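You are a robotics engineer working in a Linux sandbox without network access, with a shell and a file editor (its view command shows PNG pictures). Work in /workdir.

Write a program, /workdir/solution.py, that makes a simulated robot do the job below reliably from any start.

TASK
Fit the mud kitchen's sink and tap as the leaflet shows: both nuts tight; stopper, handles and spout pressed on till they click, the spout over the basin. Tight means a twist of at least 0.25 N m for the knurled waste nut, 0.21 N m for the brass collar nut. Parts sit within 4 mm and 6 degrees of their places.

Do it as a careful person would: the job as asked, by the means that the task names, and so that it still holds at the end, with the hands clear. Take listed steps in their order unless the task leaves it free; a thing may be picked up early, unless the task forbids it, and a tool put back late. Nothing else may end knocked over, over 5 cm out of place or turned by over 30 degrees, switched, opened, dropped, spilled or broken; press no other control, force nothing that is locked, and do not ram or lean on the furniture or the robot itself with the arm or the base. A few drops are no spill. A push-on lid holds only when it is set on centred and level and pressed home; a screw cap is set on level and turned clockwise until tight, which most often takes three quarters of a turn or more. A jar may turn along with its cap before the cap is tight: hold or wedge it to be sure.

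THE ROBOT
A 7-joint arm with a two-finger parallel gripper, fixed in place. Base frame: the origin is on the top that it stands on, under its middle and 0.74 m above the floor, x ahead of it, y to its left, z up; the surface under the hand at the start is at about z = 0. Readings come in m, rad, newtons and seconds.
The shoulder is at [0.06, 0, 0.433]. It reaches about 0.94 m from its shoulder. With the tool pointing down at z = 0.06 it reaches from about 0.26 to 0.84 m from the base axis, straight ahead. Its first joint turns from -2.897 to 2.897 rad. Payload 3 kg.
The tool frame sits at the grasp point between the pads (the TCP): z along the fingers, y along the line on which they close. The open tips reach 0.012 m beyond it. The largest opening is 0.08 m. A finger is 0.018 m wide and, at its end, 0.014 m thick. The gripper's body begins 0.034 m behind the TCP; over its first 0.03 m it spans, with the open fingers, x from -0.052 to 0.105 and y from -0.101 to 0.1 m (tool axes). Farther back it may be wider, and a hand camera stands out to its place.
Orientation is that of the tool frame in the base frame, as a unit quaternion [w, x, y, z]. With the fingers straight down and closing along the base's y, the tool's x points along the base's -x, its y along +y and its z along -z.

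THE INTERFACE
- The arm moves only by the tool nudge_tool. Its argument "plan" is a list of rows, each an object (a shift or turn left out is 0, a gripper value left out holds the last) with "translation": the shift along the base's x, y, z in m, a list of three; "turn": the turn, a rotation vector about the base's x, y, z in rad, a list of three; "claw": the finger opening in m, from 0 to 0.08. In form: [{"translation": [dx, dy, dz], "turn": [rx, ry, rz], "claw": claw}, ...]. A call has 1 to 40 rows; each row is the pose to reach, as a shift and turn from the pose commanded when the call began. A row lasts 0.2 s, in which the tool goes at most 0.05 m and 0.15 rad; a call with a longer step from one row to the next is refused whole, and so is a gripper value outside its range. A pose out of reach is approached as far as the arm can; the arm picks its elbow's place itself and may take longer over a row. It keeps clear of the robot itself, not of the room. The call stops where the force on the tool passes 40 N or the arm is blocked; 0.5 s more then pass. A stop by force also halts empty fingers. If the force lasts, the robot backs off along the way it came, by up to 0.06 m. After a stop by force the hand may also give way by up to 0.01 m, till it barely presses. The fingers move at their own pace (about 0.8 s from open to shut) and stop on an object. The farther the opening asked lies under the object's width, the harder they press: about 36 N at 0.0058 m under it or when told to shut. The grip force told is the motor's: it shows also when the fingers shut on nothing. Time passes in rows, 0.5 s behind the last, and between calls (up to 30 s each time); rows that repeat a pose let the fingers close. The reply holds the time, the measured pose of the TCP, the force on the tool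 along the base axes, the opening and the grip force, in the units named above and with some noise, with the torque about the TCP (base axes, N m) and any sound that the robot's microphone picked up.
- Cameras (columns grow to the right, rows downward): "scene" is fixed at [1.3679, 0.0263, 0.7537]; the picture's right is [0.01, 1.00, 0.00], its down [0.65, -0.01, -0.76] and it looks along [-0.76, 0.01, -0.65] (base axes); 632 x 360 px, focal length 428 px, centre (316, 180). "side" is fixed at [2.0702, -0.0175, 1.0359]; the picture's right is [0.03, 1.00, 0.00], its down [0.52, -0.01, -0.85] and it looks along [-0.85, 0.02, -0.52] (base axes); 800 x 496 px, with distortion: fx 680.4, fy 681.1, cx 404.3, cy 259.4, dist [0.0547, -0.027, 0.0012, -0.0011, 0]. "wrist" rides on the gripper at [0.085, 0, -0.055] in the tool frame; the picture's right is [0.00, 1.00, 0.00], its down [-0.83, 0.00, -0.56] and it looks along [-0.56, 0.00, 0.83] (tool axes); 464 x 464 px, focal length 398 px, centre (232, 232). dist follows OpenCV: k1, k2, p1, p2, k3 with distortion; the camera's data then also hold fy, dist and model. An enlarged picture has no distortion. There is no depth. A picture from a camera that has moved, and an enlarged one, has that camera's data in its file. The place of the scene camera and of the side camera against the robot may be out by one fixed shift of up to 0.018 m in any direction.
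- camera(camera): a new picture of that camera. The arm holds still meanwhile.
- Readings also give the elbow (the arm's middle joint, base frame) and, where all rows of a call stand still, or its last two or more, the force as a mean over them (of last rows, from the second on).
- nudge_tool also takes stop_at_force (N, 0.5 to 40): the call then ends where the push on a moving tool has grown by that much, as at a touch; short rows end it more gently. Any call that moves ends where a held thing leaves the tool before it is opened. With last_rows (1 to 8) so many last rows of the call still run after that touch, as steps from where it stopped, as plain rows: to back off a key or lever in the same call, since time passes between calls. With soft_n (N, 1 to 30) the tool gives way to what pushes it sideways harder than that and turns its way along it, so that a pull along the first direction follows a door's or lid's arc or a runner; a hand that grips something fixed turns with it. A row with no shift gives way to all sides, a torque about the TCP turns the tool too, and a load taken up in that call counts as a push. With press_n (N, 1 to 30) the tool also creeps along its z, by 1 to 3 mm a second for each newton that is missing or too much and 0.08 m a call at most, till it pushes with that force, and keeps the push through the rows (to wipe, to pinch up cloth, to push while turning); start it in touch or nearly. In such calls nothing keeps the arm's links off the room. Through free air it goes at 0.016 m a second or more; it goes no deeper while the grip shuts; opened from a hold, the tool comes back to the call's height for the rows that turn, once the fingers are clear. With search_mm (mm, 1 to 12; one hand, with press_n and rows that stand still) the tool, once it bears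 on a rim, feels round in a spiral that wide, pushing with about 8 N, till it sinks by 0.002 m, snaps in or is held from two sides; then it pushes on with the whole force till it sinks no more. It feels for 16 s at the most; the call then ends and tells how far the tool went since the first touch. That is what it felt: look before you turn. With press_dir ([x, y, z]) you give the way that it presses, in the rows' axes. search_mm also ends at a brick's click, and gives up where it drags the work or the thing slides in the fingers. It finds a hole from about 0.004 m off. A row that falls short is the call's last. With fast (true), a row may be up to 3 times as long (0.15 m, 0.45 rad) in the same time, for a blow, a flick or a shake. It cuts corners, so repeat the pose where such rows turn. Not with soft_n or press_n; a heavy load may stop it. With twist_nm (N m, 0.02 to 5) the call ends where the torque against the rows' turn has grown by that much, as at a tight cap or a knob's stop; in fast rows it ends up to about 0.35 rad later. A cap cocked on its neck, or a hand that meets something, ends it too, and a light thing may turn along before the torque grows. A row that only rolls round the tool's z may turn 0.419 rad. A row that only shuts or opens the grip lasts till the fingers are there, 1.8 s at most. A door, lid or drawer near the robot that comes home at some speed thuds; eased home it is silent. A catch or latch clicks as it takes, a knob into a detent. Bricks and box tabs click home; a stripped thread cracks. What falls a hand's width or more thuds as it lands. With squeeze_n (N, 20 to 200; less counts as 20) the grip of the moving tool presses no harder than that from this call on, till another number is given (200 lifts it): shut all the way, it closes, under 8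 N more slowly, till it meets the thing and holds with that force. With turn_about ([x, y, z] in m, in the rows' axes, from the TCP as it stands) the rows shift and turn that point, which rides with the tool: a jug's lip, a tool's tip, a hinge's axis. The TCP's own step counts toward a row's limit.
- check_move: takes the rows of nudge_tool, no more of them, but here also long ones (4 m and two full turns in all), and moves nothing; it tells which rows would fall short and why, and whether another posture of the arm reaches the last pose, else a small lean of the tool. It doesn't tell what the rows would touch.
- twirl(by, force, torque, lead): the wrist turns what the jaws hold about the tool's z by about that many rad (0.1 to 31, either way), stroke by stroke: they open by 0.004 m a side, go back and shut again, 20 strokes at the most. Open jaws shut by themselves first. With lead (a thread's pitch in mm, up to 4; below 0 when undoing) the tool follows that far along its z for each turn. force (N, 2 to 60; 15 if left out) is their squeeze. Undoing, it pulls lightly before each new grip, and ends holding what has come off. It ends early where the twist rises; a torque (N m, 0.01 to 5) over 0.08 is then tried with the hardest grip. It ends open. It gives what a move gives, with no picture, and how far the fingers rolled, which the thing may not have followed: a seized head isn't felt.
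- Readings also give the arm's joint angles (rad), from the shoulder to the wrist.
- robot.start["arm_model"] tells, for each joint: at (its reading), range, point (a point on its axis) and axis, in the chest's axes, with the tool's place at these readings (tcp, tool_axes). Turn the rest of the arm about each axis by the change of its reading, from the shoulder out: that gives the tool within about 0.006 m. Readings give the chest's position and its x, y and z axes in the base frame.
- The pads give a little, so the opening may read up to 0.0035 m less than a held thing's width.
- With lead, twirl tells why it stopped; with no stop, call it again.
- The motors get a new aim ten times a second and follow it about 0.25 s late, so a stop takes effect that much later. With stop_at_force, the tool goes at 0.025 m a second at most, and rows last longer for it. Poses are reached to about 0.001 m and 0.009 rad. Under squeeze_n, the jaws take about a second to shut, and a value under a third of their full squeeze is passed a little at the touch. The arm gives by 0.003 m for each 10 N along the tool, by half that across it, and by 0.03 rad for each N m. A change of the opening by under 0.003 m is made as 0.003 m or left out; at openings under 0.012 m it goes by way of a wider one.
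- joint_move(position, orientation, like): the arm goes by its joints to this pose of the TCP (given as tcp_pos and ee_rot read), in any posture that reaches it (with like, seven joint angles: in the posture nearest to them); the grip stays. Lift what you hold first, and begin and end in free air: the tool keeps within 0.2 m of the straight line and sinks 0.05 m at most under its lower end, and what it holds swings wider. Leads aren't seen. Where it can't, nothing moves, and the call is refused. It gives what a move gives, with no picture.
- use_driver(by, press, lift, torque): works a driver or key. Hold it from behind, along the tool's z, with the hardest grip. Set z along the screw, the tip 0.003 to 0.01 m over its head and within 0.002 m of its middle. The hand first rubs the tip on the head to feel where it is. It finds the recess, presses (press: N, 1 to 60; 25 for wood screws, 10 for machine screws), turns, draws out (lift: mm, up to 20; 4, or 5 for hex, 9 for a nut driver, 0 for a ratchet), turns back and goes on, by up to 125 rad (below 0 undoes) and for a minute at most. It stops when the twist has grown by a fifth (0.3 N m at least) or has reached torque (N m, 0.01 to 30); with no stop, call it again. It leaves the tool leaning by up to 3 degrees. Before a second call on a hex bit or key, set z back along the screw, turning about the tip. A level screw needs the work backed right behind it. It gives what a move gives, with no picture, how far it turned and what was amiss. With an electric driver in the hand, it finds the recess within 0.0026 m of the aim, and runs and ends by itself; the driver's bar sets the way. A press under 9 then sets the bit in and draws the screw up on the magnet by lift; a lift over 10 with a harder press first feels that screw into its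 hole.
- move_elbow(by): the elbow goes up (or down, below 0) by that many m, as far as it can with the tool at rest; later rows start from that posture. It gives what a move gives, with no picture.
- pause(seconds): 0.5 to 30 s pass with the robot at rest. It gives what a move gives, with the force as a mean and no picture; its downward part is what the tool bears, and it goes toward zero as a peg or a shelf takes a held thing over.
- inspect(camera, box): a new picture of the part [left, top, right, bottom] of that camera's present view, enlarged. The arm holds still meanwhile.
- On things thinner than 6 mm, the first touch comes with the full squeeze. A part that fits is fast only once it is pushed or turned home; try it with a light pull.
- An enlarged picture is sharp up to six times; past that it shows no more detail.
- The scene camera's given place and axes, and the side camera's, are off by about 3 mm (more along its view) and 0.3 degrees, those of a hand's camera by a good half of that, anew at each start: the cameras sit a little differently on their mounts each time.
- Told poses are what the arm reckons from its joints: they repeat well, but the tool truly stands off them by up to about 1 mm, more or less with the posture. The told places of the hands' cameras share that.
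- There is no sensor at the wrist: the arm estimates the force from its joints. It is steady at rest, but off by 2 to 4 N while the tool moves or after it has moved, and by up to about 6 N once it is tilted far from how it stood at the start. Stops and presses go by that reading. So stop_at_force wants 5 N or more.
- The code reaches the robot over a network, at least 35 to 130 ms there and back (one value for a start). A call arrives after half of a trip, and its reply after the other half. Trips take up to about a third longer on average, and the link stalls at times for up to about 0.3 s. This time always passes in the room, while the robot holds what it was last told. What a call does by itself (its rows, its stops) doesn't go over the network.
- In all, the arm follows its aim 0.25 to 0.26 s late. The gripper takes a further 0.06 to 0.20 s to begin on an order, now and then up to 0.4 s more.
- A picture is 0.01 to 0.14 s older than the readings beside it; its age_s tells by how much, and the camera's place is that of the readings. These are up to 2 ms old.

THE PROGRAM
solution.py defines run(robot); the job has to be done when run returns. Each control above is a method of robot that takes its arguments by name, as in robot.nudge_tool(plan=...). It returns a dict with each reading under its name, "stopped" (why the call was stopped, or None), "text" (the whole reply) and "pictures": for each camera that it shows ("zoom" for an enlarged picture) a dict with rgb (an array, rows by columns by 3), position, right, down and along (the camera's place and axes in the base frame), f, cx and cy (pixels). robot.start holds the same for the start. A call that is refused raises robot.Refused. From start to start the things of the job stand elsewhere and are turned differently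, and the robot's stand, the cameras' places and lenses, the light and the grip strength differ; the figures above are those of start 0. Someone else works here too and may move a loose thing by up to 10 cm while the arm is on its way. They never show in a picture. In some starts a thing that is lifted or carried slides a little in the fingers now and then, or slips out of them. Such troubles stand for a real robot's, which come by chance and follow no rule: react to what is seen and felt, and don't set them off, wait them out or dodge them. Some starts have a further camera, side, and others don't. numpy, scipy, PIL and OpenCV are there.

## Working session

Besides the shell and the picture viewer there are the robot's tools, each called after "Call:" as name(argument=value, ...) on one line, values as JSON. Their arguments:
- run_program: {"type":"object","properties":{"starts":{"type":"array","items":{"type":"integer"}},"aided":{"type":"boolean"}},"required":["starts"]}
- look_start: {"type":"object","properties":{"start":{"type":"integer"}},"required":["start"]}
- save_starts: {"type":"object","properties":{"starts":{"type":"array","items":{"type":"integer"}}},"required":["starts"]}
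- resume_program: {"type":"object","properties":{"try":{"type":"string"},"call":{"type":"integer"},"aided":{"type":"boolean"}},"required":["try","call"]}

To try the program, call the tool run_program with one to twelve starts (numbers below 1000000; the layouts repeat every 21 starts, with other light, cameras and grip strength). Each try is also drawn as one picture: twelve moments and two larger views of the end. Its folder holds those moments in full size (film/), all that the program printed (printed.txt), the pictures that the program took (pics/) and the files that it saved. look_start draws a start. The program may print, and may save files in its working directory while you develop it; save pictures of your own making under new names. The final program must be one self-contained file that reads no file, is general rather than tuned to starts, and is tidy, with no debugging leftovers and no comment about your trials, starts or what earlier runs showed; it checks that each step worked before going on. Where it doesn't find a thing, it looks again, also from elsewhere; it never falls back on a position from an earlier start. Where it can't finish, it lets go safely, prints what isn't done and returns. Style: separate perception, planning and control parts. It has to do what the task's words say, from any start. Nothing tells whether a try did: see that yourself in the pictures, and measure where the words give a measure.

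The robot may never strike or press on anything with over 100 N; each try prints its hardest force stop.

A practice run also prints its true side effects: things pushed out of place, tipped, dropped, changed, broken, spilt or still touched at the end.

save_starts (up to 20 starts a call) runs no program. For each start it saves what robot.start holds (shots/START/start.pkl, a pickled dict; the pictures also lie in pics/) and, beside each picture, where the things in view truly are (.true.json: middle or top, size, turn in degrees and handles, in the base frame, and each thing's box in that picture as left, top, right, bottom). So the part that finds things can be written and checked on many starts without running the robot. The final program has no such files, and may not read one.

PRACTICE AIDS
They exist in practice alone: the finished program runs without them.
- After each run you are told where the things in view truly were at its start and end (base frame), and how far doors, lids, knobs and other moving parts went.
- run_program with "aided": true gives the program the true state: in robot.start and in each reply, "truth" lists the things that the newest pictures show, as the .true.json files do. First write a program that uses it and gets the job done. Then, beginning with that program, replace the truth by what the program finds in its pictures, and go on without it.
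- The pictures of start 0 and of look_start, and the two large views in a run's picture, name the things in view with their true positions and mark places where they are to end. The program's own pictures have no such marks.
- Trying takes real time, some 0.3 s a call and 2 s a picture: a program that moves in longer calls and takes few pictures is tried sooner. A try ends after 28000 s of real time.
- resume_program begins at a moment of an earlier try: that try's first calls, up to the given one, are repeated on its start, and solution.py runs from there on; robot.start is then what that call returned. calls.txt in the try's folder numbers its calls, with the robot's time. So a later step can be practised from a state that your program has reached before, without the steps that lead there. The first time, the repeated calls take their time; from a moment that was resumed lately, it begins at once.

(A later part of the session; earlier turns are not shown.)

View /workdir/m_scene0.png

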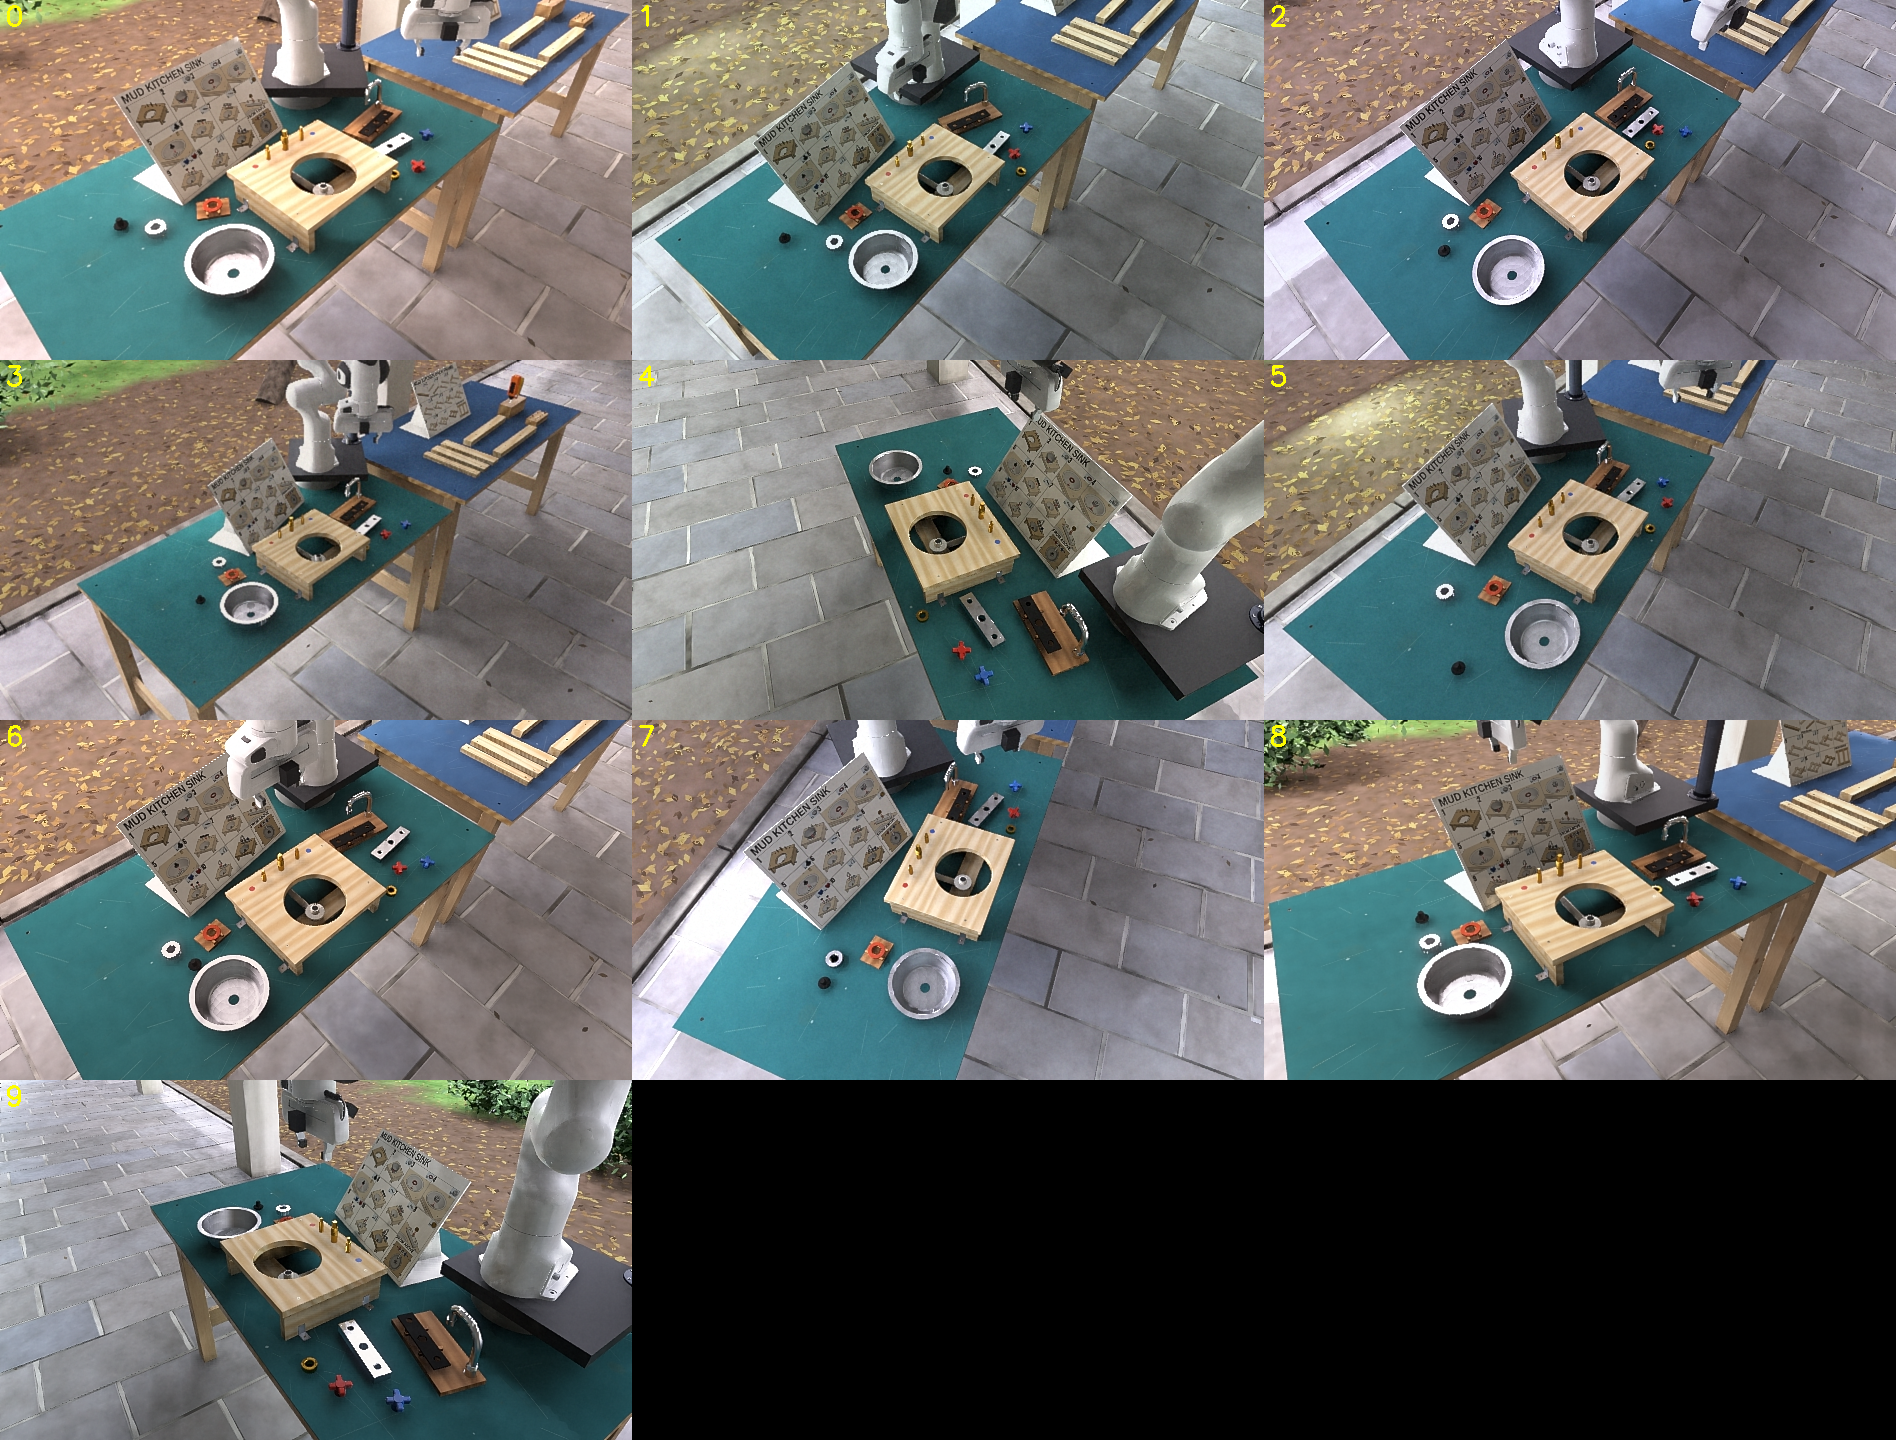

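View /workdir/m_scene1.png

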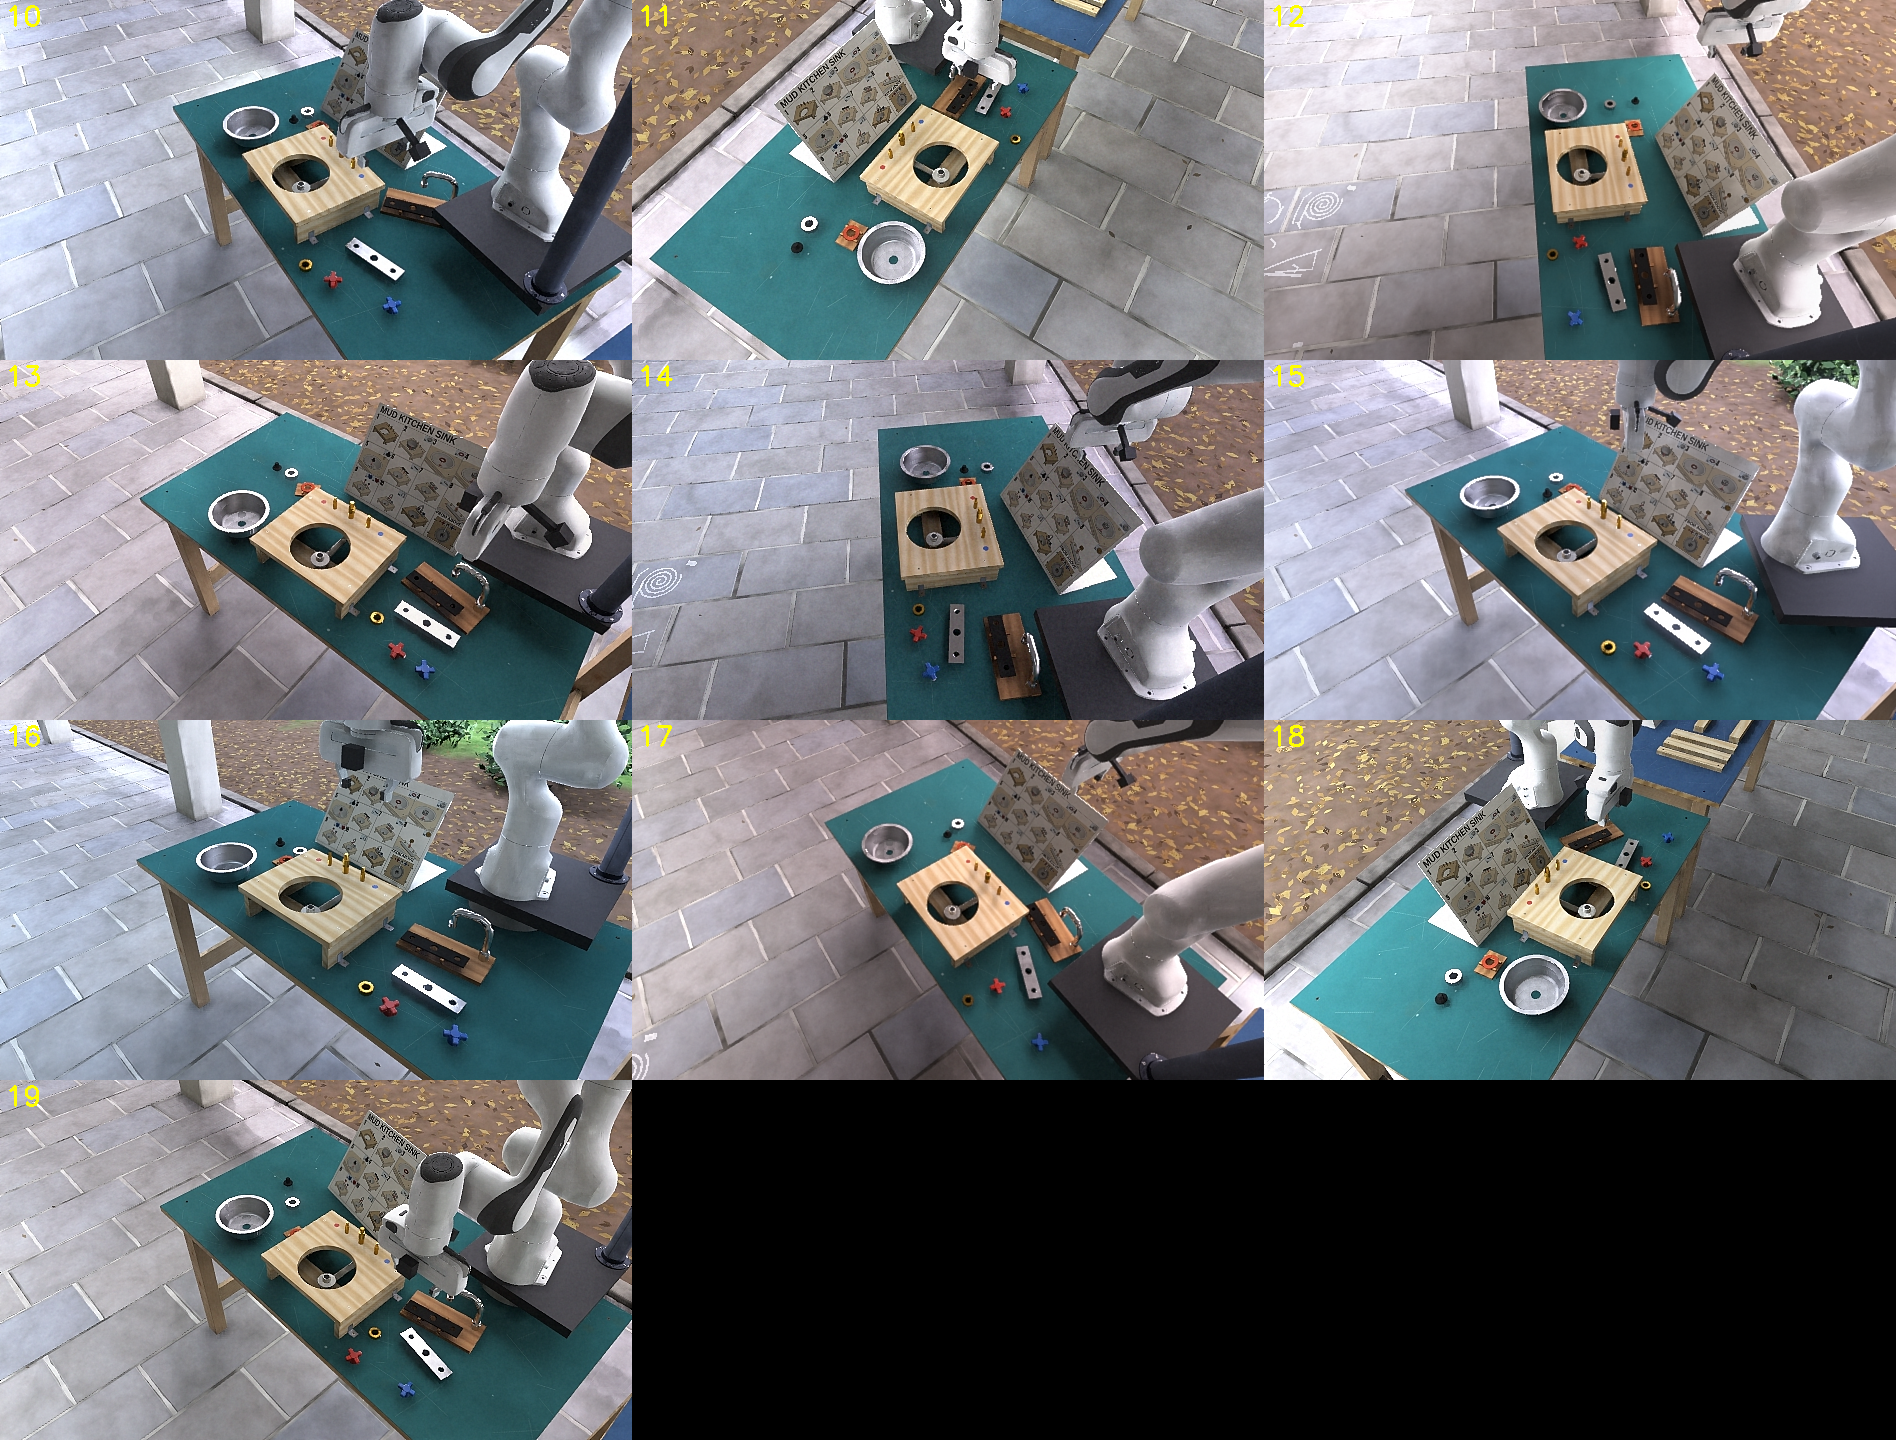

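```bash
cd /workdir; python3 - <<'E'
import json,pickle,numpy as np
for i in range(20):
    T={}
    for c in ('scene','side','wrist'):
        t=json.load(open(f'/workdir/shots/{i}/pics/000_{c}.true.json'))
        for x in t['things']: T[x['name']]=x
    s=pickle.load(open(f'/workdir/shots/{i}/start.pkl','rb'))
    print(i,s['tcp_pos'],s['ee_rot'],s['joint angles'])
    print('   ',' | '.join(f"{n.split()[-1] if 'handle' not in n and 'nut' not in n else n.split()[0]} {x['centre'][0]:.2f},{x['centre'][1]:.2f} r{np.hypot(*x['centre'][:2]):.2f} y{x['yaw']:.0f}" for n,x in T.items()))
E
cat > solution.py <<'E'
def run(robot):
    print(robot.start.keys())
    print(robot.start.get('truth'))
    r=robot.inspect(camera='scene',box=[340,30,520,190])
    r=robot.inspect(camera='scene',box=[345,40,435,130])
    r=robot.inspect(camera='scene',box=[420,60,510,150])
    print(r['text'])
    print({k:(v if k!='rgb' else v.shape) for k,v in r['pictures']['zoom'].items()})
E
```

```text
0 [0.357, 0.3476, 0.3149] [0.0, 0.0, 1.0, 0.0] [0.822, -0.091, 0.042, 2.512, 0.005, 0.721, 0.86]
    basin 0.78,-0.14 r0.79 y110 | seal 0.58,-0.21 r0.62 y102 | gasket 0.23,0.23 r0.32 y144 | bridge 0.34,0.26 r0.43 y130 | knurled 0.66,-0.34 r0.74 y125 | stopper 0.64,-0.42 r0.77 y119 | brass 0.46,0.25 r0.53 y104 | red 0.44,0.32 r0.54 y130 | blue 0.28,0.38 r0.47 y152 | spout 0.15,0.23 r0.27 y54 | board 0.20,0.23 r0.30 y144
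1 [0.2717, -0.3054, 0.3151] [0.0, -0.001, 1.0, 0.0] [-0.967, -0.349, 0.002, 2.775, 0.002, 0.714, -0.967]
    basin 0.47,-0.66 r0.81 y96 | seal 0.28,-0.58 r0.64 y87 | gasket 0.29,-0.04 r0.29 y70 | bridge 0.43,-0.10 r0.44 y93 | knurled 0.30,-0.69 r0.75 y89 | stopper 0.18,-0.77 r0.79 y66 | brass 0.56,-0.12 r0.58 y97 | red 0.51,-0.08 r0.51 y86 | blue 0.47,0.05 r0.47 y124 | spout 0.27,0.03 r0.27 y-20 | leaflet 0.08,-0.48 r0.49 y100 | rest 0.28,-0.58 r0.64 y87 | board 0.28,-0.01 r0.28 y70
2 [0.521, -0.0102, 0.4074] [0.0, 0.0, 1.0, 0.0] [-0.038, -0.23, 0.016, 2.391, 0.003, 0.981, -0.024]
    basin 0.46,-0.70 r0.83 y82 | seal 0.26,-0.63 r0.68 y97 | gasket 0.31,-0.03 r0.31 y89 | bridge 0.39,-0.04 r0.39 y89 | knurled 0.21,-0.71 r0.74 y93 | stopper 0.27,-0.78 r0.82 y58 | brass 0.47,-0.09 r0.48 y79 | red 0.45,-0.03 r0.45 y75 | blue 0.53,0.03 r0.53 y116 | spout 0.26,0.04 r0.27 y-1
3 [0.4032, 0.1479, 0.3934] [0.0, -0.001, 1.0, 0.0] [0.391, -0.494, 0.016, 2.669, 0.009, 0.967, 0.398]
    basin 0.86,-0.24 r0.89 y123 | seal 0.68,-0.32 r0.75 y125 | gasket 0.30,0.15 r0.34 y140 | bridge 0.41,0.19 r0.45 y141 | knurled 0.61,-0.37 r0.71 y102 | stopper 0.80,-0.41 r0.89 y138 | brass 0.53,0.17 r0.56 y125 | red 0.46,0.26 r0.53 y99 | blue 0.40,0.34 r0.53 y159 | spout 0.23,0.15 r0.27 y50 | board 0.27,0.14 r0.31 y140
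4 [0.1935, -0.4276, 0.412] [-0.002, -0.001, 1.0, 0.0] [-1.253, -0.276, -0.012, 2.424, -0.007, 0.993, -1.264]
    basin 0.44,-0.76 r0.88 y92 | seal 0.28,-0.64 r0.70 y115 | gasket 0.29,-0.07 r0.30 y87 | bridge 0.42,-0.14 r0.44 y96 | knurled 0.17,-0.68 r0.70 y97 | stopper 0.26,-0.72 r0.77 y89 | brass 0.56,-0.21 r0.60 y95 | red 0.51,-0.08 r0.51 y67 | blue 0.48,-0.01 r0.48 y82 | spout 0.25,-0.01 r0.25 y-3 | leaflet 0.07,-0.39 r0.40 y91
5 [0.3955, 0.3691, 0.3902] [0.0, 0.0, 1.0, 0.0] [0.782, -0.098, 0.049, 2.295, 0.005, 0.944, 0.827]
    basin 0.81,-0.12 r0.82 y140 | seal 0.63,-0.23 r0.67 y142 | gasket 0.28,0.19 r0.34 y137 | bridge 0.35,0.25 r0.43 y128 | knurled 0.61,-0.37 r0.71 y125 | stopper 0.83,-0.34 r0.90 y131 | brass 0.51,0.27 r0.58 y162 | red 0.42,0.36 r0.55 y107 | blue 0.32,0.38 r0.50 y179 | spout 0.20,0.20 r0.28 y47 | board 0.25,0.19 r0.31 y137
6 [0.3289, -0.3564, 0.3813] [0.0, 0.0, 1.0, 0.0] [-0.902, -0.239, -0.021, 2.473, -0.007, 0.908, -0.918]
    basin 0.47,-0.65 r0.81 y86 | seal 0.29,-0.59 r0.66 y98 | gasket 0.29,-0.06 r0.30 y82 | bridge 0.40,0.01 r0.40 y95 | knurled 0.26,-0.70 r0.74 y88 | stopper 0.33,-0.67 r0.75 y124 | brass 0.52,-0.13 r0.53 y101 | red 0.48,-0.05 r0.49 y47 | blue 0.52,0.03 r0.52 y120 | spout 0.25,0.01 r0.25 y-8 | leaflet 0.07,-0.42 r0.42 y100 | rest 0.29,-0.59 r0.66 y98
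7 [0.4478, 0.1877, 0.3828] [0.0, 0.0, 1.0, 0.0] [0.414, -0.291, 0.035, 2.52, 0.012, 0.913, 0.44]
    basin 0.79,-0.16 r0.81 y151 | seal 0.65,-0.24 r0.69 y130 | gasket 0.27,0.17 r0.32 y134 | bridge 0.32,0.26 r0.41 y119 | knurled 0.62,-0.36 r0.72 y146 | stopper 0.67,-0.40 r0.78 y102 | brass 0.42,0.30 r0.52 y152 | red 0.37,0.34 r0.50 y115 | blue 0.27,0.40 r0.48 y157 | spout 0.20,0.18 r0.27 y44 | board 0.24,0.17 r0.30 y134
8 [0.4771, 0.0878, 0.3425] [0.0, 0.0, 1.0, 0.0] [0.171, -0.236, 0.038, 2.583, 0.012, 0.796, 0.199]
    basin 0.76,0.45 r0.89 y166 | seal 0.69,0.28 r0.75 y179 | gasket 0.10,0.32 r0.34 y-179 | bridge 0.08,0.40 r0.41 y178 | knurled 0.79,0.27 r0.83 y174 | stopper 0.78,0.17 r0.80 y-147 | brass 0.21,0.40 r0.45 y-179 | red 0.16,0.49 r0.51 y152 | blue 0.01,0.50 r0.50 y-146 | spout 0.04,0.27 r0.27 y91 | leaflet 0.45,0.08 r0.46 y-167 | rest 0.69,0.28 r0.75 y179
9 [0.3509, -0.3619, 0.3437] [0.0, 0.0, 1.0, 0.0] [-0.89, -0.126, -0.003, 2.461, 0.0, 0.808, -0.894]
    basin 0.46,-0.65 r0.79 y69 | seal 0.28,-0.62 r0.68 y85 | gasket 0.30,-0.03 r0.30 y74 | bridge 0.41,-0.08 r0.42 y79 | knurled 0.24,-0.71 r0.75 y86 | stopper 0.30,-0.78 r0.83 y90 | brass 0.53,-0.11 r0.54 y110 | red 0.51,-0.03 r0.51 y64 | blue 0.45,0.06 r0.45 y149 | spout 0.27,0.04 r0.27 y-16 | leaflet 0.06,-0.38 r0.39 y77 | rest 0.28,-0.62 r0.68 y85
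10 [0.1044, 0.4414, 0.4093] [0.0, 0.0, 1.0, 0.0] [1.276, -0.291, 0.188, 2.442, 0.065, 0.988, 1.421]
    basin 0.78,0.43 r0.89 y-172 | seal 0.70,0.22 r0.73 y-173 | gasket 0.23,0.20 r0.31 y-141 | bridge 0.14,0.40 r0.42 y-164 | knurled 0.80,0.21 r0.82 y169 | stopper 0.78,0.27 r0.83 y-180 | brass 0.22,0.55 r0.60 y-161 | red 0.14,0.52 r0.54 y146 | blue 0.01,0.45 r0.45 y167 | spout 0.21,0.13 r0.25 y129
11 [0.2873, 0.4498, 0.3141] [0.0, 0.0, 1.0, 0.0] [1.093, 0.037, 0.01, 2.354, 0.0, 0.749, 1.103]
    basin 0.74,0.46 r0.87 y179 | seal 0.74,0.32 r0.81 y-175 | gasket 0.14,0.32 r0.35 y-178 | bridge 0.09,0.40 r0.40 y-173 | knurled 0.78,0.20 r0.81 y-164 | stopper 0.86,0.21 r0.88 y179 | brass 0.19,0.55 r0.59 y-161 | red 0.12,0.48 r0.49 y164 | blue -0.01,0.47 r0.48 y176 | spout 0.08,0.27 r0.28 y92 | board 0.12,0.30 r0.32 y-178
12 [0.549, 0.0228, 0.3952] [0.0, 0.001, 1.0, 0.0] [0.005, -0.131, 0.04, 2.318, 0.007, 0.955, 0.044]
    basin 0.77,0.46 r0.90 y166 | seal 0.66,0.20 r0.69 y179 | gasket 0.10,0.30 r0.32 y176 | bridge 0.10,0.40 r0.41 y-175 | knurled 0.79,0.27 r0.84 y157 | stopper 0.80,0.16 r0.82 y-173 | brass 0.20,0.56 r0.59 y-150 | red 0.22,0.47 r0.52 y146 | blue 0.01,0.51 r0.51 y-134 | spout 0.03,0.26 r0.26 y86 | leaflet 0.41,0.02 r0.42 y-174 | rest 0.66,0.20 r0.69 y179
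13 [0.088, 0.4383, 0.3856] [0.0, 0.0, 1.0, 0.0] [1.307, -0.272, 0.195, 2.489, 0.066, 0.922, 1.456]
    basin 0.74,0.46 r0.88 y158 | seal 0.69,0.21 r0.72 y-148 | gasket 0.16,0.32 r0.36 y172 | bridge 0.13,0.41 r0.43 y-179 | knurled 0.79,0.19 r0.81 y162 | stopper 0.85,0.19 r0.87 y-176 | brass 0.23,0.47 r0.53 y-160 | red 0.14,0.52 r0.54 y178 | blue 0.07,0.52 r0.52 y-144 | spout 0.09,0.28 r0.29 y82 | board 0.14,0.30 r0.33 y172
14 [0.4333, 0.0102, 0.33] [0.0, 0.0, 1.0, 0.0] [0.026, -0.377, 0.002, 2.756, 0.0, 0.764, 0.026]
    basin 0.79,0.43 r0.90 y180 | seal 0.70,0.28 r0.75 y176 | gasket 0.10,0.30 r0.32 y179 | bridge 0.15,0.41 r0.44 y170 | knurled 0.78,0.20 r0.80 y151 | stopper 0.78,0.28 r0.83 y-146 | brass 0.23,0.50 r0.55 y172 | red 0.16,0.51 r0.53 y151 | blue 0.06,0.49 r0.49 y-160 | spout 0.04,0.26 r0.26 y89 | leaflet 0.45,0.05 r0.45 y-170
15 [0.4725, -0.1106, 0.3165] [0.0, 0.0, 1.0, 0.0] [0.241, -0.206, -0.515, 2.602, -0.152, 0.723, -0.15]
    basin 0.88,-0.27 r0.92 y146 | seal 0.63,-0.35 r0.72 y140 | gasket 0.30,0.13 r0.32 y143 | bridge 0.36,0.20 r0.41 y136 | knurled 0.69,-0.42 r0.81 y153 | stopper 0.71,-0.33 r0.78 y129 | brass 0.52,0.25 r0.57 y133 | red 0.44,0.26 r0.51 y138 | blue 0.30,0.31 r0.43 y149 | spout 0.22,0.13 r0.25 y54 | leaflet 0.33,-0.23 r0.40 y132 | rest 0.63,-0.35 r0.72 y140 | board 0.27,0.13 r0.30 y143
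16 [0.4433, -0.1978, 0.4103] [0.001, 0.003, 1.0, 0.0] [-0.096, -0.349, -0.365, 2.475, -0.145, 0.998, -0.356]
    basin 0.44,-0.71 r0.83 y102 | seal 0.28,-0.61 r0.67 y86 | gasket 0.32,-0.05 r0.33 y95 | bridge 0.44,0.00 r0.44 y90 | knurled 0.20,-0.63 r0.66 y79 | stopper 0.20,-0.73 r0.75 y84 | brass 0.52,-0.10 r0.53 y125 | red 0.54,-0.03 r0.54 y68 | blue 0.51,0.10 r0.52 y120 | spout 0.27,0.00 r0.27 y5
17 [0.4563, -0.125, 0.3833] [0.0, 0.0, 1.0, -0.001] [-0.176, -0.342, -0.127, 2.564, -0.056, 0.916, -0.262]
    basin 0.86,0.32 r0.92 y179 | seal 0.71,0.08 r0.71 y-145 | gasket 0.30,0.07 r0.31 y167 | bridge 0.21,0.21 r0.30 y153 | knurled 0.82,0.03 r0.82 y163 | stopper 0.80,0.09 r0.81 y-173 | brass 0.25,0.41 r0.48 y155 | red 0.23,0.32 r0.39 y159 | blue 0.05,0.32 r0.33 y-128 | spout 0.23,0.03 r0.24 y78 | leaflet 0.59,-0.14 r0.61 y178
18 [0.4311, -0.2167, 0.3183] [-0.001, 0.003, 1.0, 0.001] [-0.51, -0.175, -0.019, 2.592, -0.003, 0.728, -0.52]
    basin 0.45,-0.66 r0.79 y81 | seal 0.28,-0.64 r0.70 y94 | gasket 0.28,-0.05 r0.28 y61 | bridge 0.42,-0.05 r0.42 y97 | knurled 0.22,-0.72 r0.76 y92 | stopper 0.23,-0.79 r0.83 y127 | brass 0.54,-0.14 r0.56 y60 | red 0.49,-0.05 r0.50 y75 | blue 0.51,0.10 r0.52 y88 | spout 0.26,0.03 r0.27 y-29 | board 0.27,-0.02 r0.27 y61 | leaflet 0.12,-0.39 r0.41 y89
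19 [0.4668, -0.0507, 0.3283] [-0.001, 0.003, 1.0, 0.0] [-0.044, -0.257, -0.082, 2.646, -0.03, 0.752, -0.098]
    basin 0.45,-0.71 r0.84 y91 | seal 0.36,-0.56 r0.67 y81 | gasket 0.31,-0.07 r0.32 y100 | bridge 0.41,-0.01 r0.41 y79 | knurled 0.27,-0.69 r0.74 y70 | stopper 0.20,-0.79 r0.81 y93 | brass 0.45,-0.14 r0.47 y120 | red 0.55,-0.13 r0.56 y73 | blue 0.52,0.02 r0.52 y100 | spout 0.25,-0.02 r0.25 y10 | board 0.28,-0.05 r0.29 y100
```

Call:
run_program(starts=[13], aided=true)

```text
start 13: the program ran to its end; ended at 0 s after 3 calls; force stops 0; side effects: none; picture: runs/002_start13/film.png
truly, at the start (base frame, m): small steel basin middle [0.745, 0.461, 0.031], turned 158.0 degrees; red waste seal middle [0.689, 0.212, 0.018], turned -148.0 degrees; black tap gasket middle [0.158, 0.32, 0.023], turned 172.0 degrees; chrome tap bridge middle [0.127, 0.412, 0.01], turned -179.0 degrees; knurled waste nut middle [0.785, 0.189, 0.009], turned 162.0 degrees; black sink stopper middle [0.853, 0.192, 0.015], turned -176.0 degrees; brass collar nut middle [0.231, 0.472, 0.007], turned -160.0 degrees; red tap handle middle [0.144, 0.521, 0.013], turned 178.0 degrees; blue tap handle middle [0.071, 0.52, 0.013], turned -144.0 degrees; swan neck spout middle [0.092, 0.28, 0.069], turned 82.0 degrees; tap parts board middle [0.135, 0.302, 0.015], turned 172.0 degrees
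truly, at the end (base frame, m): small steel basin middle [0.745, 0.461, 0.031], turned 158.0 degrees; red waste seal middle [0.689, 0.212, 0.018], turned -148.0 degrees; black tap gasket middle [0.158, 0.32, 0.023], turned 172.0 degrees; chrome tap bridge middle [0.127, 0.412, 0.01], turned -179.0 degrees; knurled waste nut middle [0.785, 0.189, 0.009], turned 162.0 degrees; black sink stopper middle [0.853, 0.192, 0.015], turned -176.0 degrees; brass collar nut middle [0.231, 0.472, 0.007], turned -160.0 degrees; red tap handle middle [0.144, 0.521, 0.013], turned 178.0 degrees; blue tap handle middle [0.071, 0.52, 0.013], turned -144.0 degrees; swan neck spout middle [0.092, 0.28, 0.069], turned 82.0 degrees; tap parts board middle [0.135, 0.302, 0.015], turned 172.0 degrees
dict_keys(['stopped', 'text', 'clock', 'tcp_pos', 'ee_rot', 'wrist_force', 'moment', 'gripper_width', 'grasp_force', 'joint angles', 'elbow', 'chest position', 'chest axes', 'truth', 'pictures', 'arm_model'])
[{'name': 'small steel basin', 'centre': [0.745, 0.461, 0.031], 'size': [0.182, 0.182, 0.061], 'yaw': 158.0, 'tilt': 0, 'foot_top_z': [0.0, 0.061]}, {'name': 'red waste seal', 'centre': [0.689, 0.212, 0.018], 'size': [0.048, 0.048, 0.004], 'yaw': -148.0, 'tilt': 0, 'foot_top_z': [0.016, 0.02]}, {'name': 'black tap gasket', 'centre': [0.158, 0.32, 0.023], 'size': [0.16, 0.038, 0.005], 'yaw': 172.0, 'tilt': 0, 'foot_top_z': [0.02, 0.025]}, {'name': 'chrome tap bridge', 'centre': [0.127, 0.412, 0.01], 'size': [0.16, 0.038, 0.02], 'yaw': -179.0, 'tilt': 0, 'foot_top_z': [0.0, 0.02]}, {'name': 'knurled waste nut', 'centre': [0.785, 0.189, 0.009], 'size': [0.046, 0.046, 0.018], 'yaw': 162.0, 'tilt': 0, 'foot_top_z': [0.0, 0.018]}, {'name': 'black sink stopper', 'centre': [0.853, 0.192, 0.015], 'size':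 [0.034, 0.034, 0.029], 'yaw': -176.0, 'tilt': 0, 'foot_top_z': [0.0, 0.029]}, {'name': 'brass collar nut', 'centre': [0.231, 0.472, 0.007], 'size': [0.032, 0.032, 0.013], 'yaw': -160.0, 'tilt': 0, 'foot_top_z': [0.0, 0.013]}, {'name': 'red tap handle', 'centre': [0.144, 0.521, 0.013], 'size': [0.044, 0.044, 0.026], 'yaw': 178.0, 'tilt': 0, 'foot_top_z': [0.0, 0.026]}, {'name': 'blue tap handle', 'centre': [0.071, 0.52, 0.013], 'size': [0.044, 0.044, 0.026], 'yaw': -144.0, 'tilt': 0, 'foot_top_z': [0.0, 0.026]}, {'name': 'swan neck spout', 'centre': [0.092, 0.28, 0.069], 'size': [0.024, 0.107, 0.116], 'yaw': 82.0, 'tilt': 2, 'foot_top_z': [0.01, 0.128]}, {'name': 'tap parts board', 'centre': [0.135, 0.302, 0.015], 'size': [0.21, 0.1, 0.03], 'yaw': 172.0, 'tilt': 0, 'foot_top_z': [0.0, 0.031]}]
4.00 times; it has an f, cx and cy of its own
{'position': array([0.0121, 0.9464, 0.8684]), 'right': array([-0.7639, -0.6454,  0.    ]), 'down': array([-0.4787,  0.5666, -0.6707]), 'along': array([ 0.4329, -0.5123, -0.7417]), 'f': 1556.3, 'cx': -280.0, 'cy': 480.0, 'age_s': 0.043, 'rgb': (360, 632, 3)}
```

```bash
cd /workdir; ls -R runs/002_start13; cat runs/002_start13/calls.txt
```

```text
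runs/002_start13:
calls.txt
film
film.png
pics
printed.txt
solution.py

runs/002_start13/film:
00_0s.png
01_0s.png
02_0s.png
03_0s.png
04_0s.png
05_0s.png
06_0s.png
07_0s.png
08_0s.png
09_0s.png
10_0s.png
11_0s.png

runs/002_start13/pics:
000_scene.json
000_scene.png
000_side.json
000_side.png
000_wrist.json
000_wrist.png
001_zoom.json
001_zoom.png
002_zoom.json
002_zoom.png
003_zoom.json
003_zoom.png
1 0.0 s inspect
2 0.1 s inspect
3 0.1 s inspect
```

View /workdir/runs/002_start13/film.png

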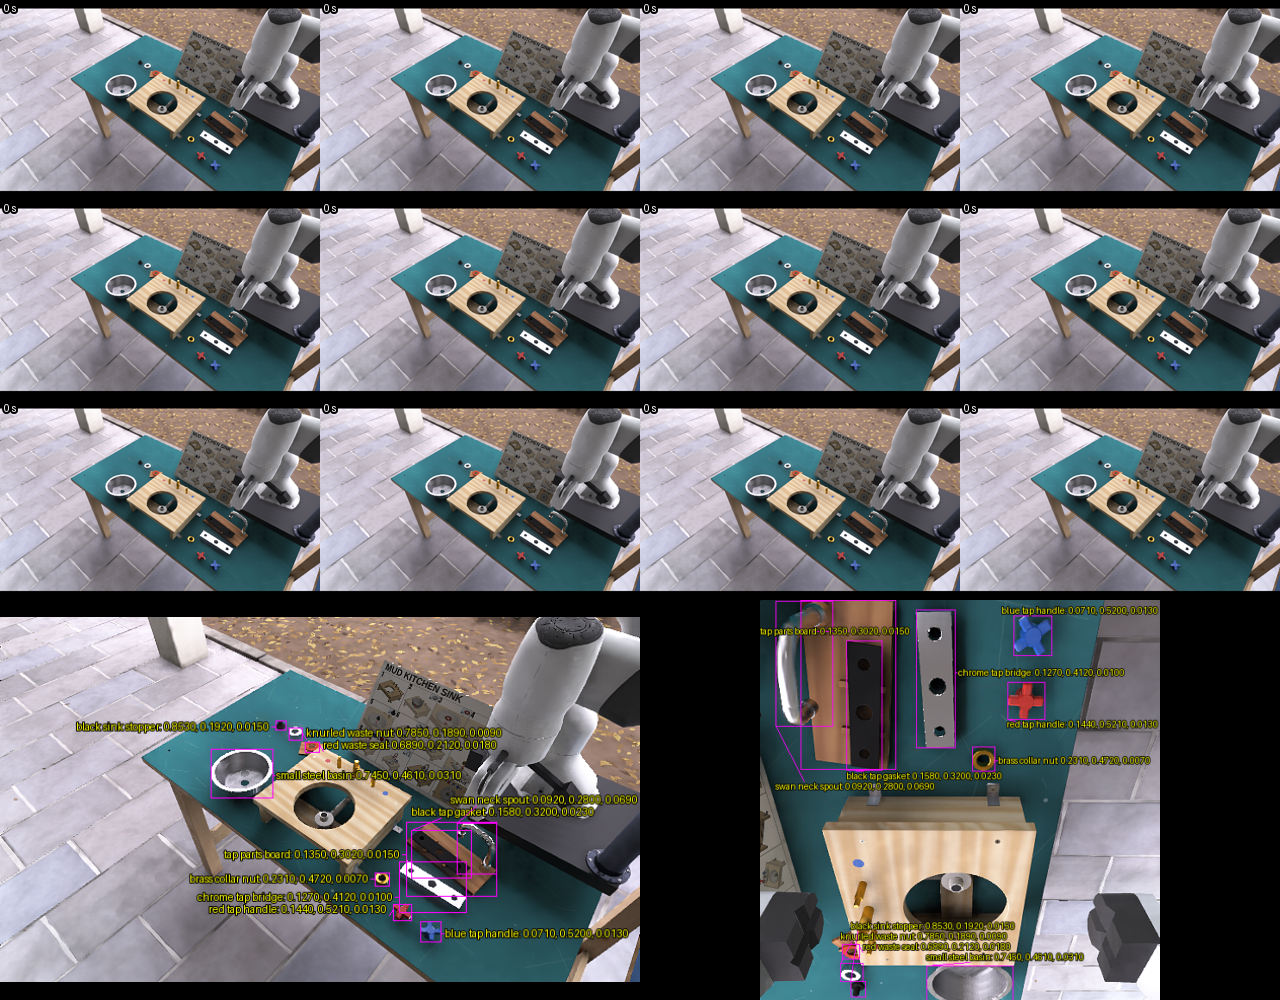

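```bash
cd /workdir; python3 -c "
import cv2,numpy as np
ims=[cv2.imread(f'runs/002_start13/pics/00{i}_zoom.png') for i in (1,2,3)]
cv2.imwrite('v.png',np.vstack([cv2.resize(i,None,fx=1.5,fy=1.5) for i in ims[:2]]))"
cat > solution.py <<'E'
def run(robot):
    for b in ([165,30,335,190],[170,40,250,130],[240,35,330,120],[175,105,265,195],[250,90,340,160]):
        r=robot.inspect(camera='scene',box=b)
    for b in ([215,150,365,300],):
        r=robot.inspect(camera='side',box=b)
E
```

```text
(no output)
```

View /workdir/v.png

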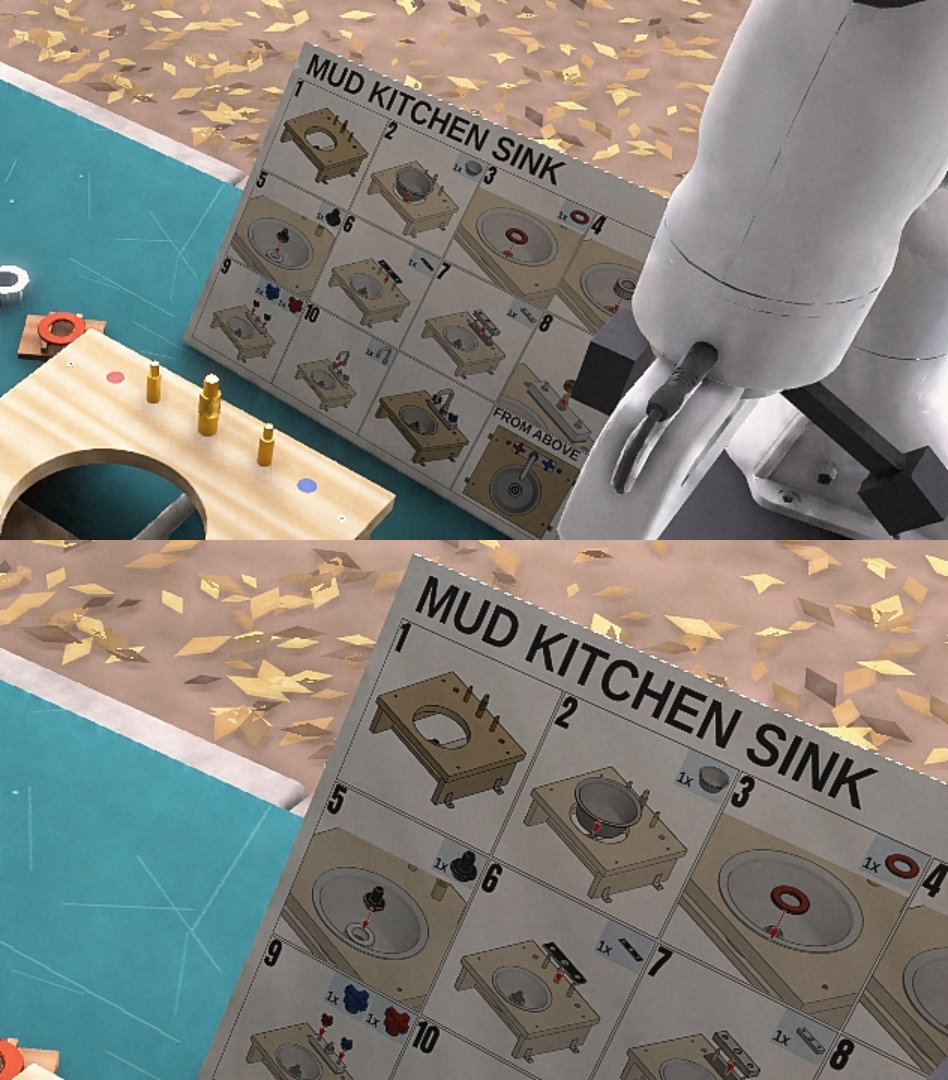

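```bash
mkdir -p /workdir/dev; cd /workdir; cat > dev/lib0.py <<'E'
import numpy as np, cv2, json, pickle, time
from scipy.spatial.transform import Rotation as Rot

def quat_R(q): return Rot.from_quat([q[1],q[2],q[3],q[0]]).as_matrix()
def R_quat(R):
    q=Rot.from_matrix(R).as_quat(); return [float(q[3]),float(q[0]),float(q[1]),float(q[2])]
def Rz(a): return Rot.from_rotvec([0,0,a]).as_matrix()
def Ry(a): return Rot.from_rotvec([0,a,0]).as_matrix()
DOWN=np.diag([-1.,1,-1])
def down(yaw,pitch=0.):
    # yaw 0: camera on the -x side looking to +x; pitch>0 tilts the camera towards straight down
    return Rz(yaw)@DOWN@Ry(pitch)
CAM_P=np.array([0.085,0,-0.055]); CAM_A=np.array([-0.5625,0,0.8268])
class Arm:
    def __init__(s,robot):
        s.r=robot; s.last=robot.start; s.sync()
    def sync(s):
        s.p=np.array(s.last['tcp_pos'],float); s.R=quat_R(s.last['ee_rot'])
    @property
    def pos(s): return np.array(s.last['tcp_pos'],float)
    @property
    def rot(s): return quat_R(s.last['ee_rot'])
    def call(s,name,**k):
        r=getattr(s.r,name)(**k)
        if 'tcp_pos' in r: s.last=r
        return r
    def go(s,p=None,R=None,claw=None,step=0.04,astep=0.13,hold=0,verbose=True,**k):
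        p=s.p.copy() if p is None else np.array(p,float); R=s.R if R is None else R
        while True:
            d=p-s.p; w=Rot.from_matrix(R@s.R.T).as_rotvec()
            n=max(1,int(np.ceil(max(np.linalg.norm(d)/step,np.linalg.norm(w)/astep))))
            m=min(n,40-hold)
            rows=[{'translation':(d*i/n).tolist(),'turn':(w*i/n).tolist()} for i in range(1,m+1)]
            rows+=[dict(rows[-1]) for _ in range(hold if m==n else 0)]
            if claw is not None:
                for r in rows: r['claw']=claw
            r=s.call('nudge_tool',plan=rows,**k)
            if r['stopped']:
                s.sync(); break
            s.p=s.p+d*m/n; s.R=Rot.from_rotvec(w*m/n).as_matrix()@s.R
            if m==n: break
        if verbose: print('go',np.round(p,4),'err mm',np.round((s.pos-p)*1e3,1),'rot',np.round(Rot.from_matrix(s.rot@R.T).as_rotvec(),4),'F',r['wrist_force'],'w',r['gripper_width'],'q',np.round(r['joint angles'],2),'stop',r['stopped'])
        return r
    def look_pose(s,target,dist,yaw,pitch):
        R=down(yaw,pitch); c=np.array(target)-R@CAM_A*dist
        return c-R@CAM_P,R
def project(pic,P):
    d=np.asarray(P,float)-pic['position']; z=d@pic['along']
    return np.stack([pic['cx']+pic['f']*(d@pic['right'])/z,pic['cy']+pic['f']*(d@pic['down'])/z],-1)
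def zoom(arm,P,half,pic=None):
    pic=pic or arm.r.camera(camera='wrist')['pictures']['wrist']
    u,v=project(pic,P); h=half*pic['f']/((np.array(P)-pic['position'])@pic['along'])
    h=min(h,231); u=np.clip(u,h,464-h); v=np.clip(v,h,464-h)
    return arm.r.inspect(camera='wrist',box=[int(u-h),int(v-h),int(u-h)+int(2*h),int(v-h)+int(2*h)])['pictures']['zoom']
E
cat > dev/e1.py <<'E'
def run(robot):
    a=Arm(robot)
    print(down(0,0.6)@CAM_A)
    # leaflet at start 13 ~ (0.45,0.06,0.13), facing +y
    r=a.go([0.3,0.45,0.36])
    print(r['text'],r['pictures'].keys())
    a.go([0.42,0.45,0.36],down(-np.pi/2+0.1,0))
    p,R=a.look_pose([0.45,0.08,0.14],0.45,-np.pi/2+0.1,-0.45)
    print(p)
    a.go(p,R)
    r=robot.camera(camera='wrist'); print(r['text'])
    for y in (90,180,270):
        for x in (30,130,230,330):
            robot.inspect(camera='wrist',box=[x,y,x+120,y+120])
E
cat dev/lib0.py dev/e1.py > solution.py
```

```text
(no output)
```

Call:
run_program(starts=[13])

```text
start 13: the program ran to its end; ended at 9 s after 16 calls; force stops 0; side effects: none; picture: runs/003_start13/film.png
truly, at the start (base frame, m): small steel basin middle [0.745, 0.461, 0.031], turned 158.0 degrees; red waste seal middle [0.689, 0.212, 0.018], turned -148.0 degrees; black tap gasket middle [0.158, 0.32, 0.023], turned 172.0 degrees; chrome tap bridge middle [0.127, 0.412, 0.01], turned -179.0 degrees; knurled waste nut middle [0.785, 0.189, 0.009], turned 162.0 degrees; black sink stopper middle [0.853, 0.192, 0.015], turned -176.0 degrees; brass collar nut middle [0.231, 0.472, 0.007], turned -160.0 degrees; red tap handle middle [0.144, 0.521, 0.013], turned 178.0 degrees; blue tap handle middle [0.071, 0.52, 0.013], turned -144.0 degrees; swan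 neck spout middle [0.092, 0.28, 0.069], turned 82.0 degrees; tap parts board middle [0.135, 0.302, 0.015], turned 172.0 degrees
truly, at the end (base frame, m): small steel basin middle [0.745, 0.461, 0.031], turned 158.0 degrees; red waste seal middle [0.689, 0.212, 0.018], turned -148.0 degrees; black tap gasket middle [0.158, 0.32, 0.023], turned 172.0 degrees; chrome tap bridge middle [0.127, 0.412, 0.01], turned -179.0 degrees; knurled waste nut middle [0.785, 0.189, 0.009], turned 162.0 degrees; black sink stopper middle [0.853, 0.192, 0.015], turned -176.0 degrees; brass collar nut middle [0.231, 0.472, 0.007], turned -160.0 degrees; red tap handle middle [0.144, 0.521, 0.013], turned 178.0 degrees; blue tap handle middle [0.071, 0.52, 0.013], turned -144.0 degrees; swan neck spout middle [0.092, 0.28, 0.069], turned 82.0 degrees; leaflet middle [0.381, 0.052, 0.133], turned 177.0 degrees
[-0.00259511  0.         -0.99999888]
go [0.3  0.45 0.36] err mm [-1.3  0.3 -0.3] rot [0. 0. 0.] F [1.5, 1.0, -0.9] w 0.08 q [ 1.08 -0.02  0.    2.3   0.    0.87  1.08] stop None
clock: 2.5
tcp_pos: [0.2987, 0.4503, 0.3597]
ee_rot: [0.0, 0.0, 1.0, 0.0]
wrist_force: [1.5, 1.0, -0.9]
moment: [-0.2, 0.06, 0.06]
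gripper_width: 0.08
grasp_force: 0.1
joint angles: [1.077, -0.024, 0.005, 2.295, 0.0, 0.871, 1.084]
elbow: [0.0951, 0.0658, 0.7511]
joints allow a turn about the tool's z of: [0.873, -4.712]
chest position: [0.0001, -0.0001, 0.4328]
chest axes: [[1.0, 0.0, 0.0], [0.0, 1.0, 0.0], [0.0, 0.0, 1.0]] dict_keys([])
go [0.42 0.45 0.36] err mm [ 0.5 -0.2  0. ] rot [ 0.0028  0.0001 -0.0009] F [-0.3, 1.3, 0.3] w 0.08 q [ 2.    0.39 -1.19  2.04  0.44  0.99  2.06] stop None
[0.42111841 0.36785256 0.35236718]
go [0.4211 0.3679 0.3524] err mm [ 0.7 -0.5  0.6] rot [-0.0026  0.001  -0.0001] F [-0.4, 1.5, 0.0] w 0.08 q [ 2.14  0.69 -1.41  2.02  0.32  1.29  2.02] stop None
taken
```

```bash
cd /workdir; ls runs/003_start13/pics | grep png; cat > dev/mont.py <<'E'
import sys,cv2,numpy as np
# mont.py cols scale files...
cols=int(sys.argv[1]); sc=float(sys.argv[2]); fs=sys.argv[3:]
ims=[]
for f in fs:
    im=cv2.imread(f); im=cv2.resize(im,None,fx=sc,fy=sc,interpolation=cv2.INTER_AREA if sc<1 else cv2.INTER_CUBIC)
    cv2.putText(im,f.split('/')[-1][:-4],(3,14),0,0.5,(0,255,255),1); ims.append(im)
H=max(i.shape[0] for i in ims); W=max(i.shape[1] for i in ims)
ims=[cv2.copyMakeBorder(i,0,H-i.shape[0],0,W-i.shape[1],0) for i in ims]
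while len(ims)%cols: ims.append(np.zeros_like(ims[0]))
cv2.imwrite('/workdir/v.png',np.vstack([np.hstack(ims[r:r+cols]) for r in range(0,len(ims),cols)]))
E
python3 dev/mont.py 4 1 runs/003_start13/pics/*zoom.png
```

```text
000_scene.png
000_side.png
000_wrist.png
005_wrist.png
006_zoom.png
007_zoom.png
008_zoom.png
009_zoom.png
010_zoom.png
011_zoom.png
012_zoom.png
013_zoom.png
014_zoom.png
015_zoom.png
016_zoom.png
017_zoom.png
```

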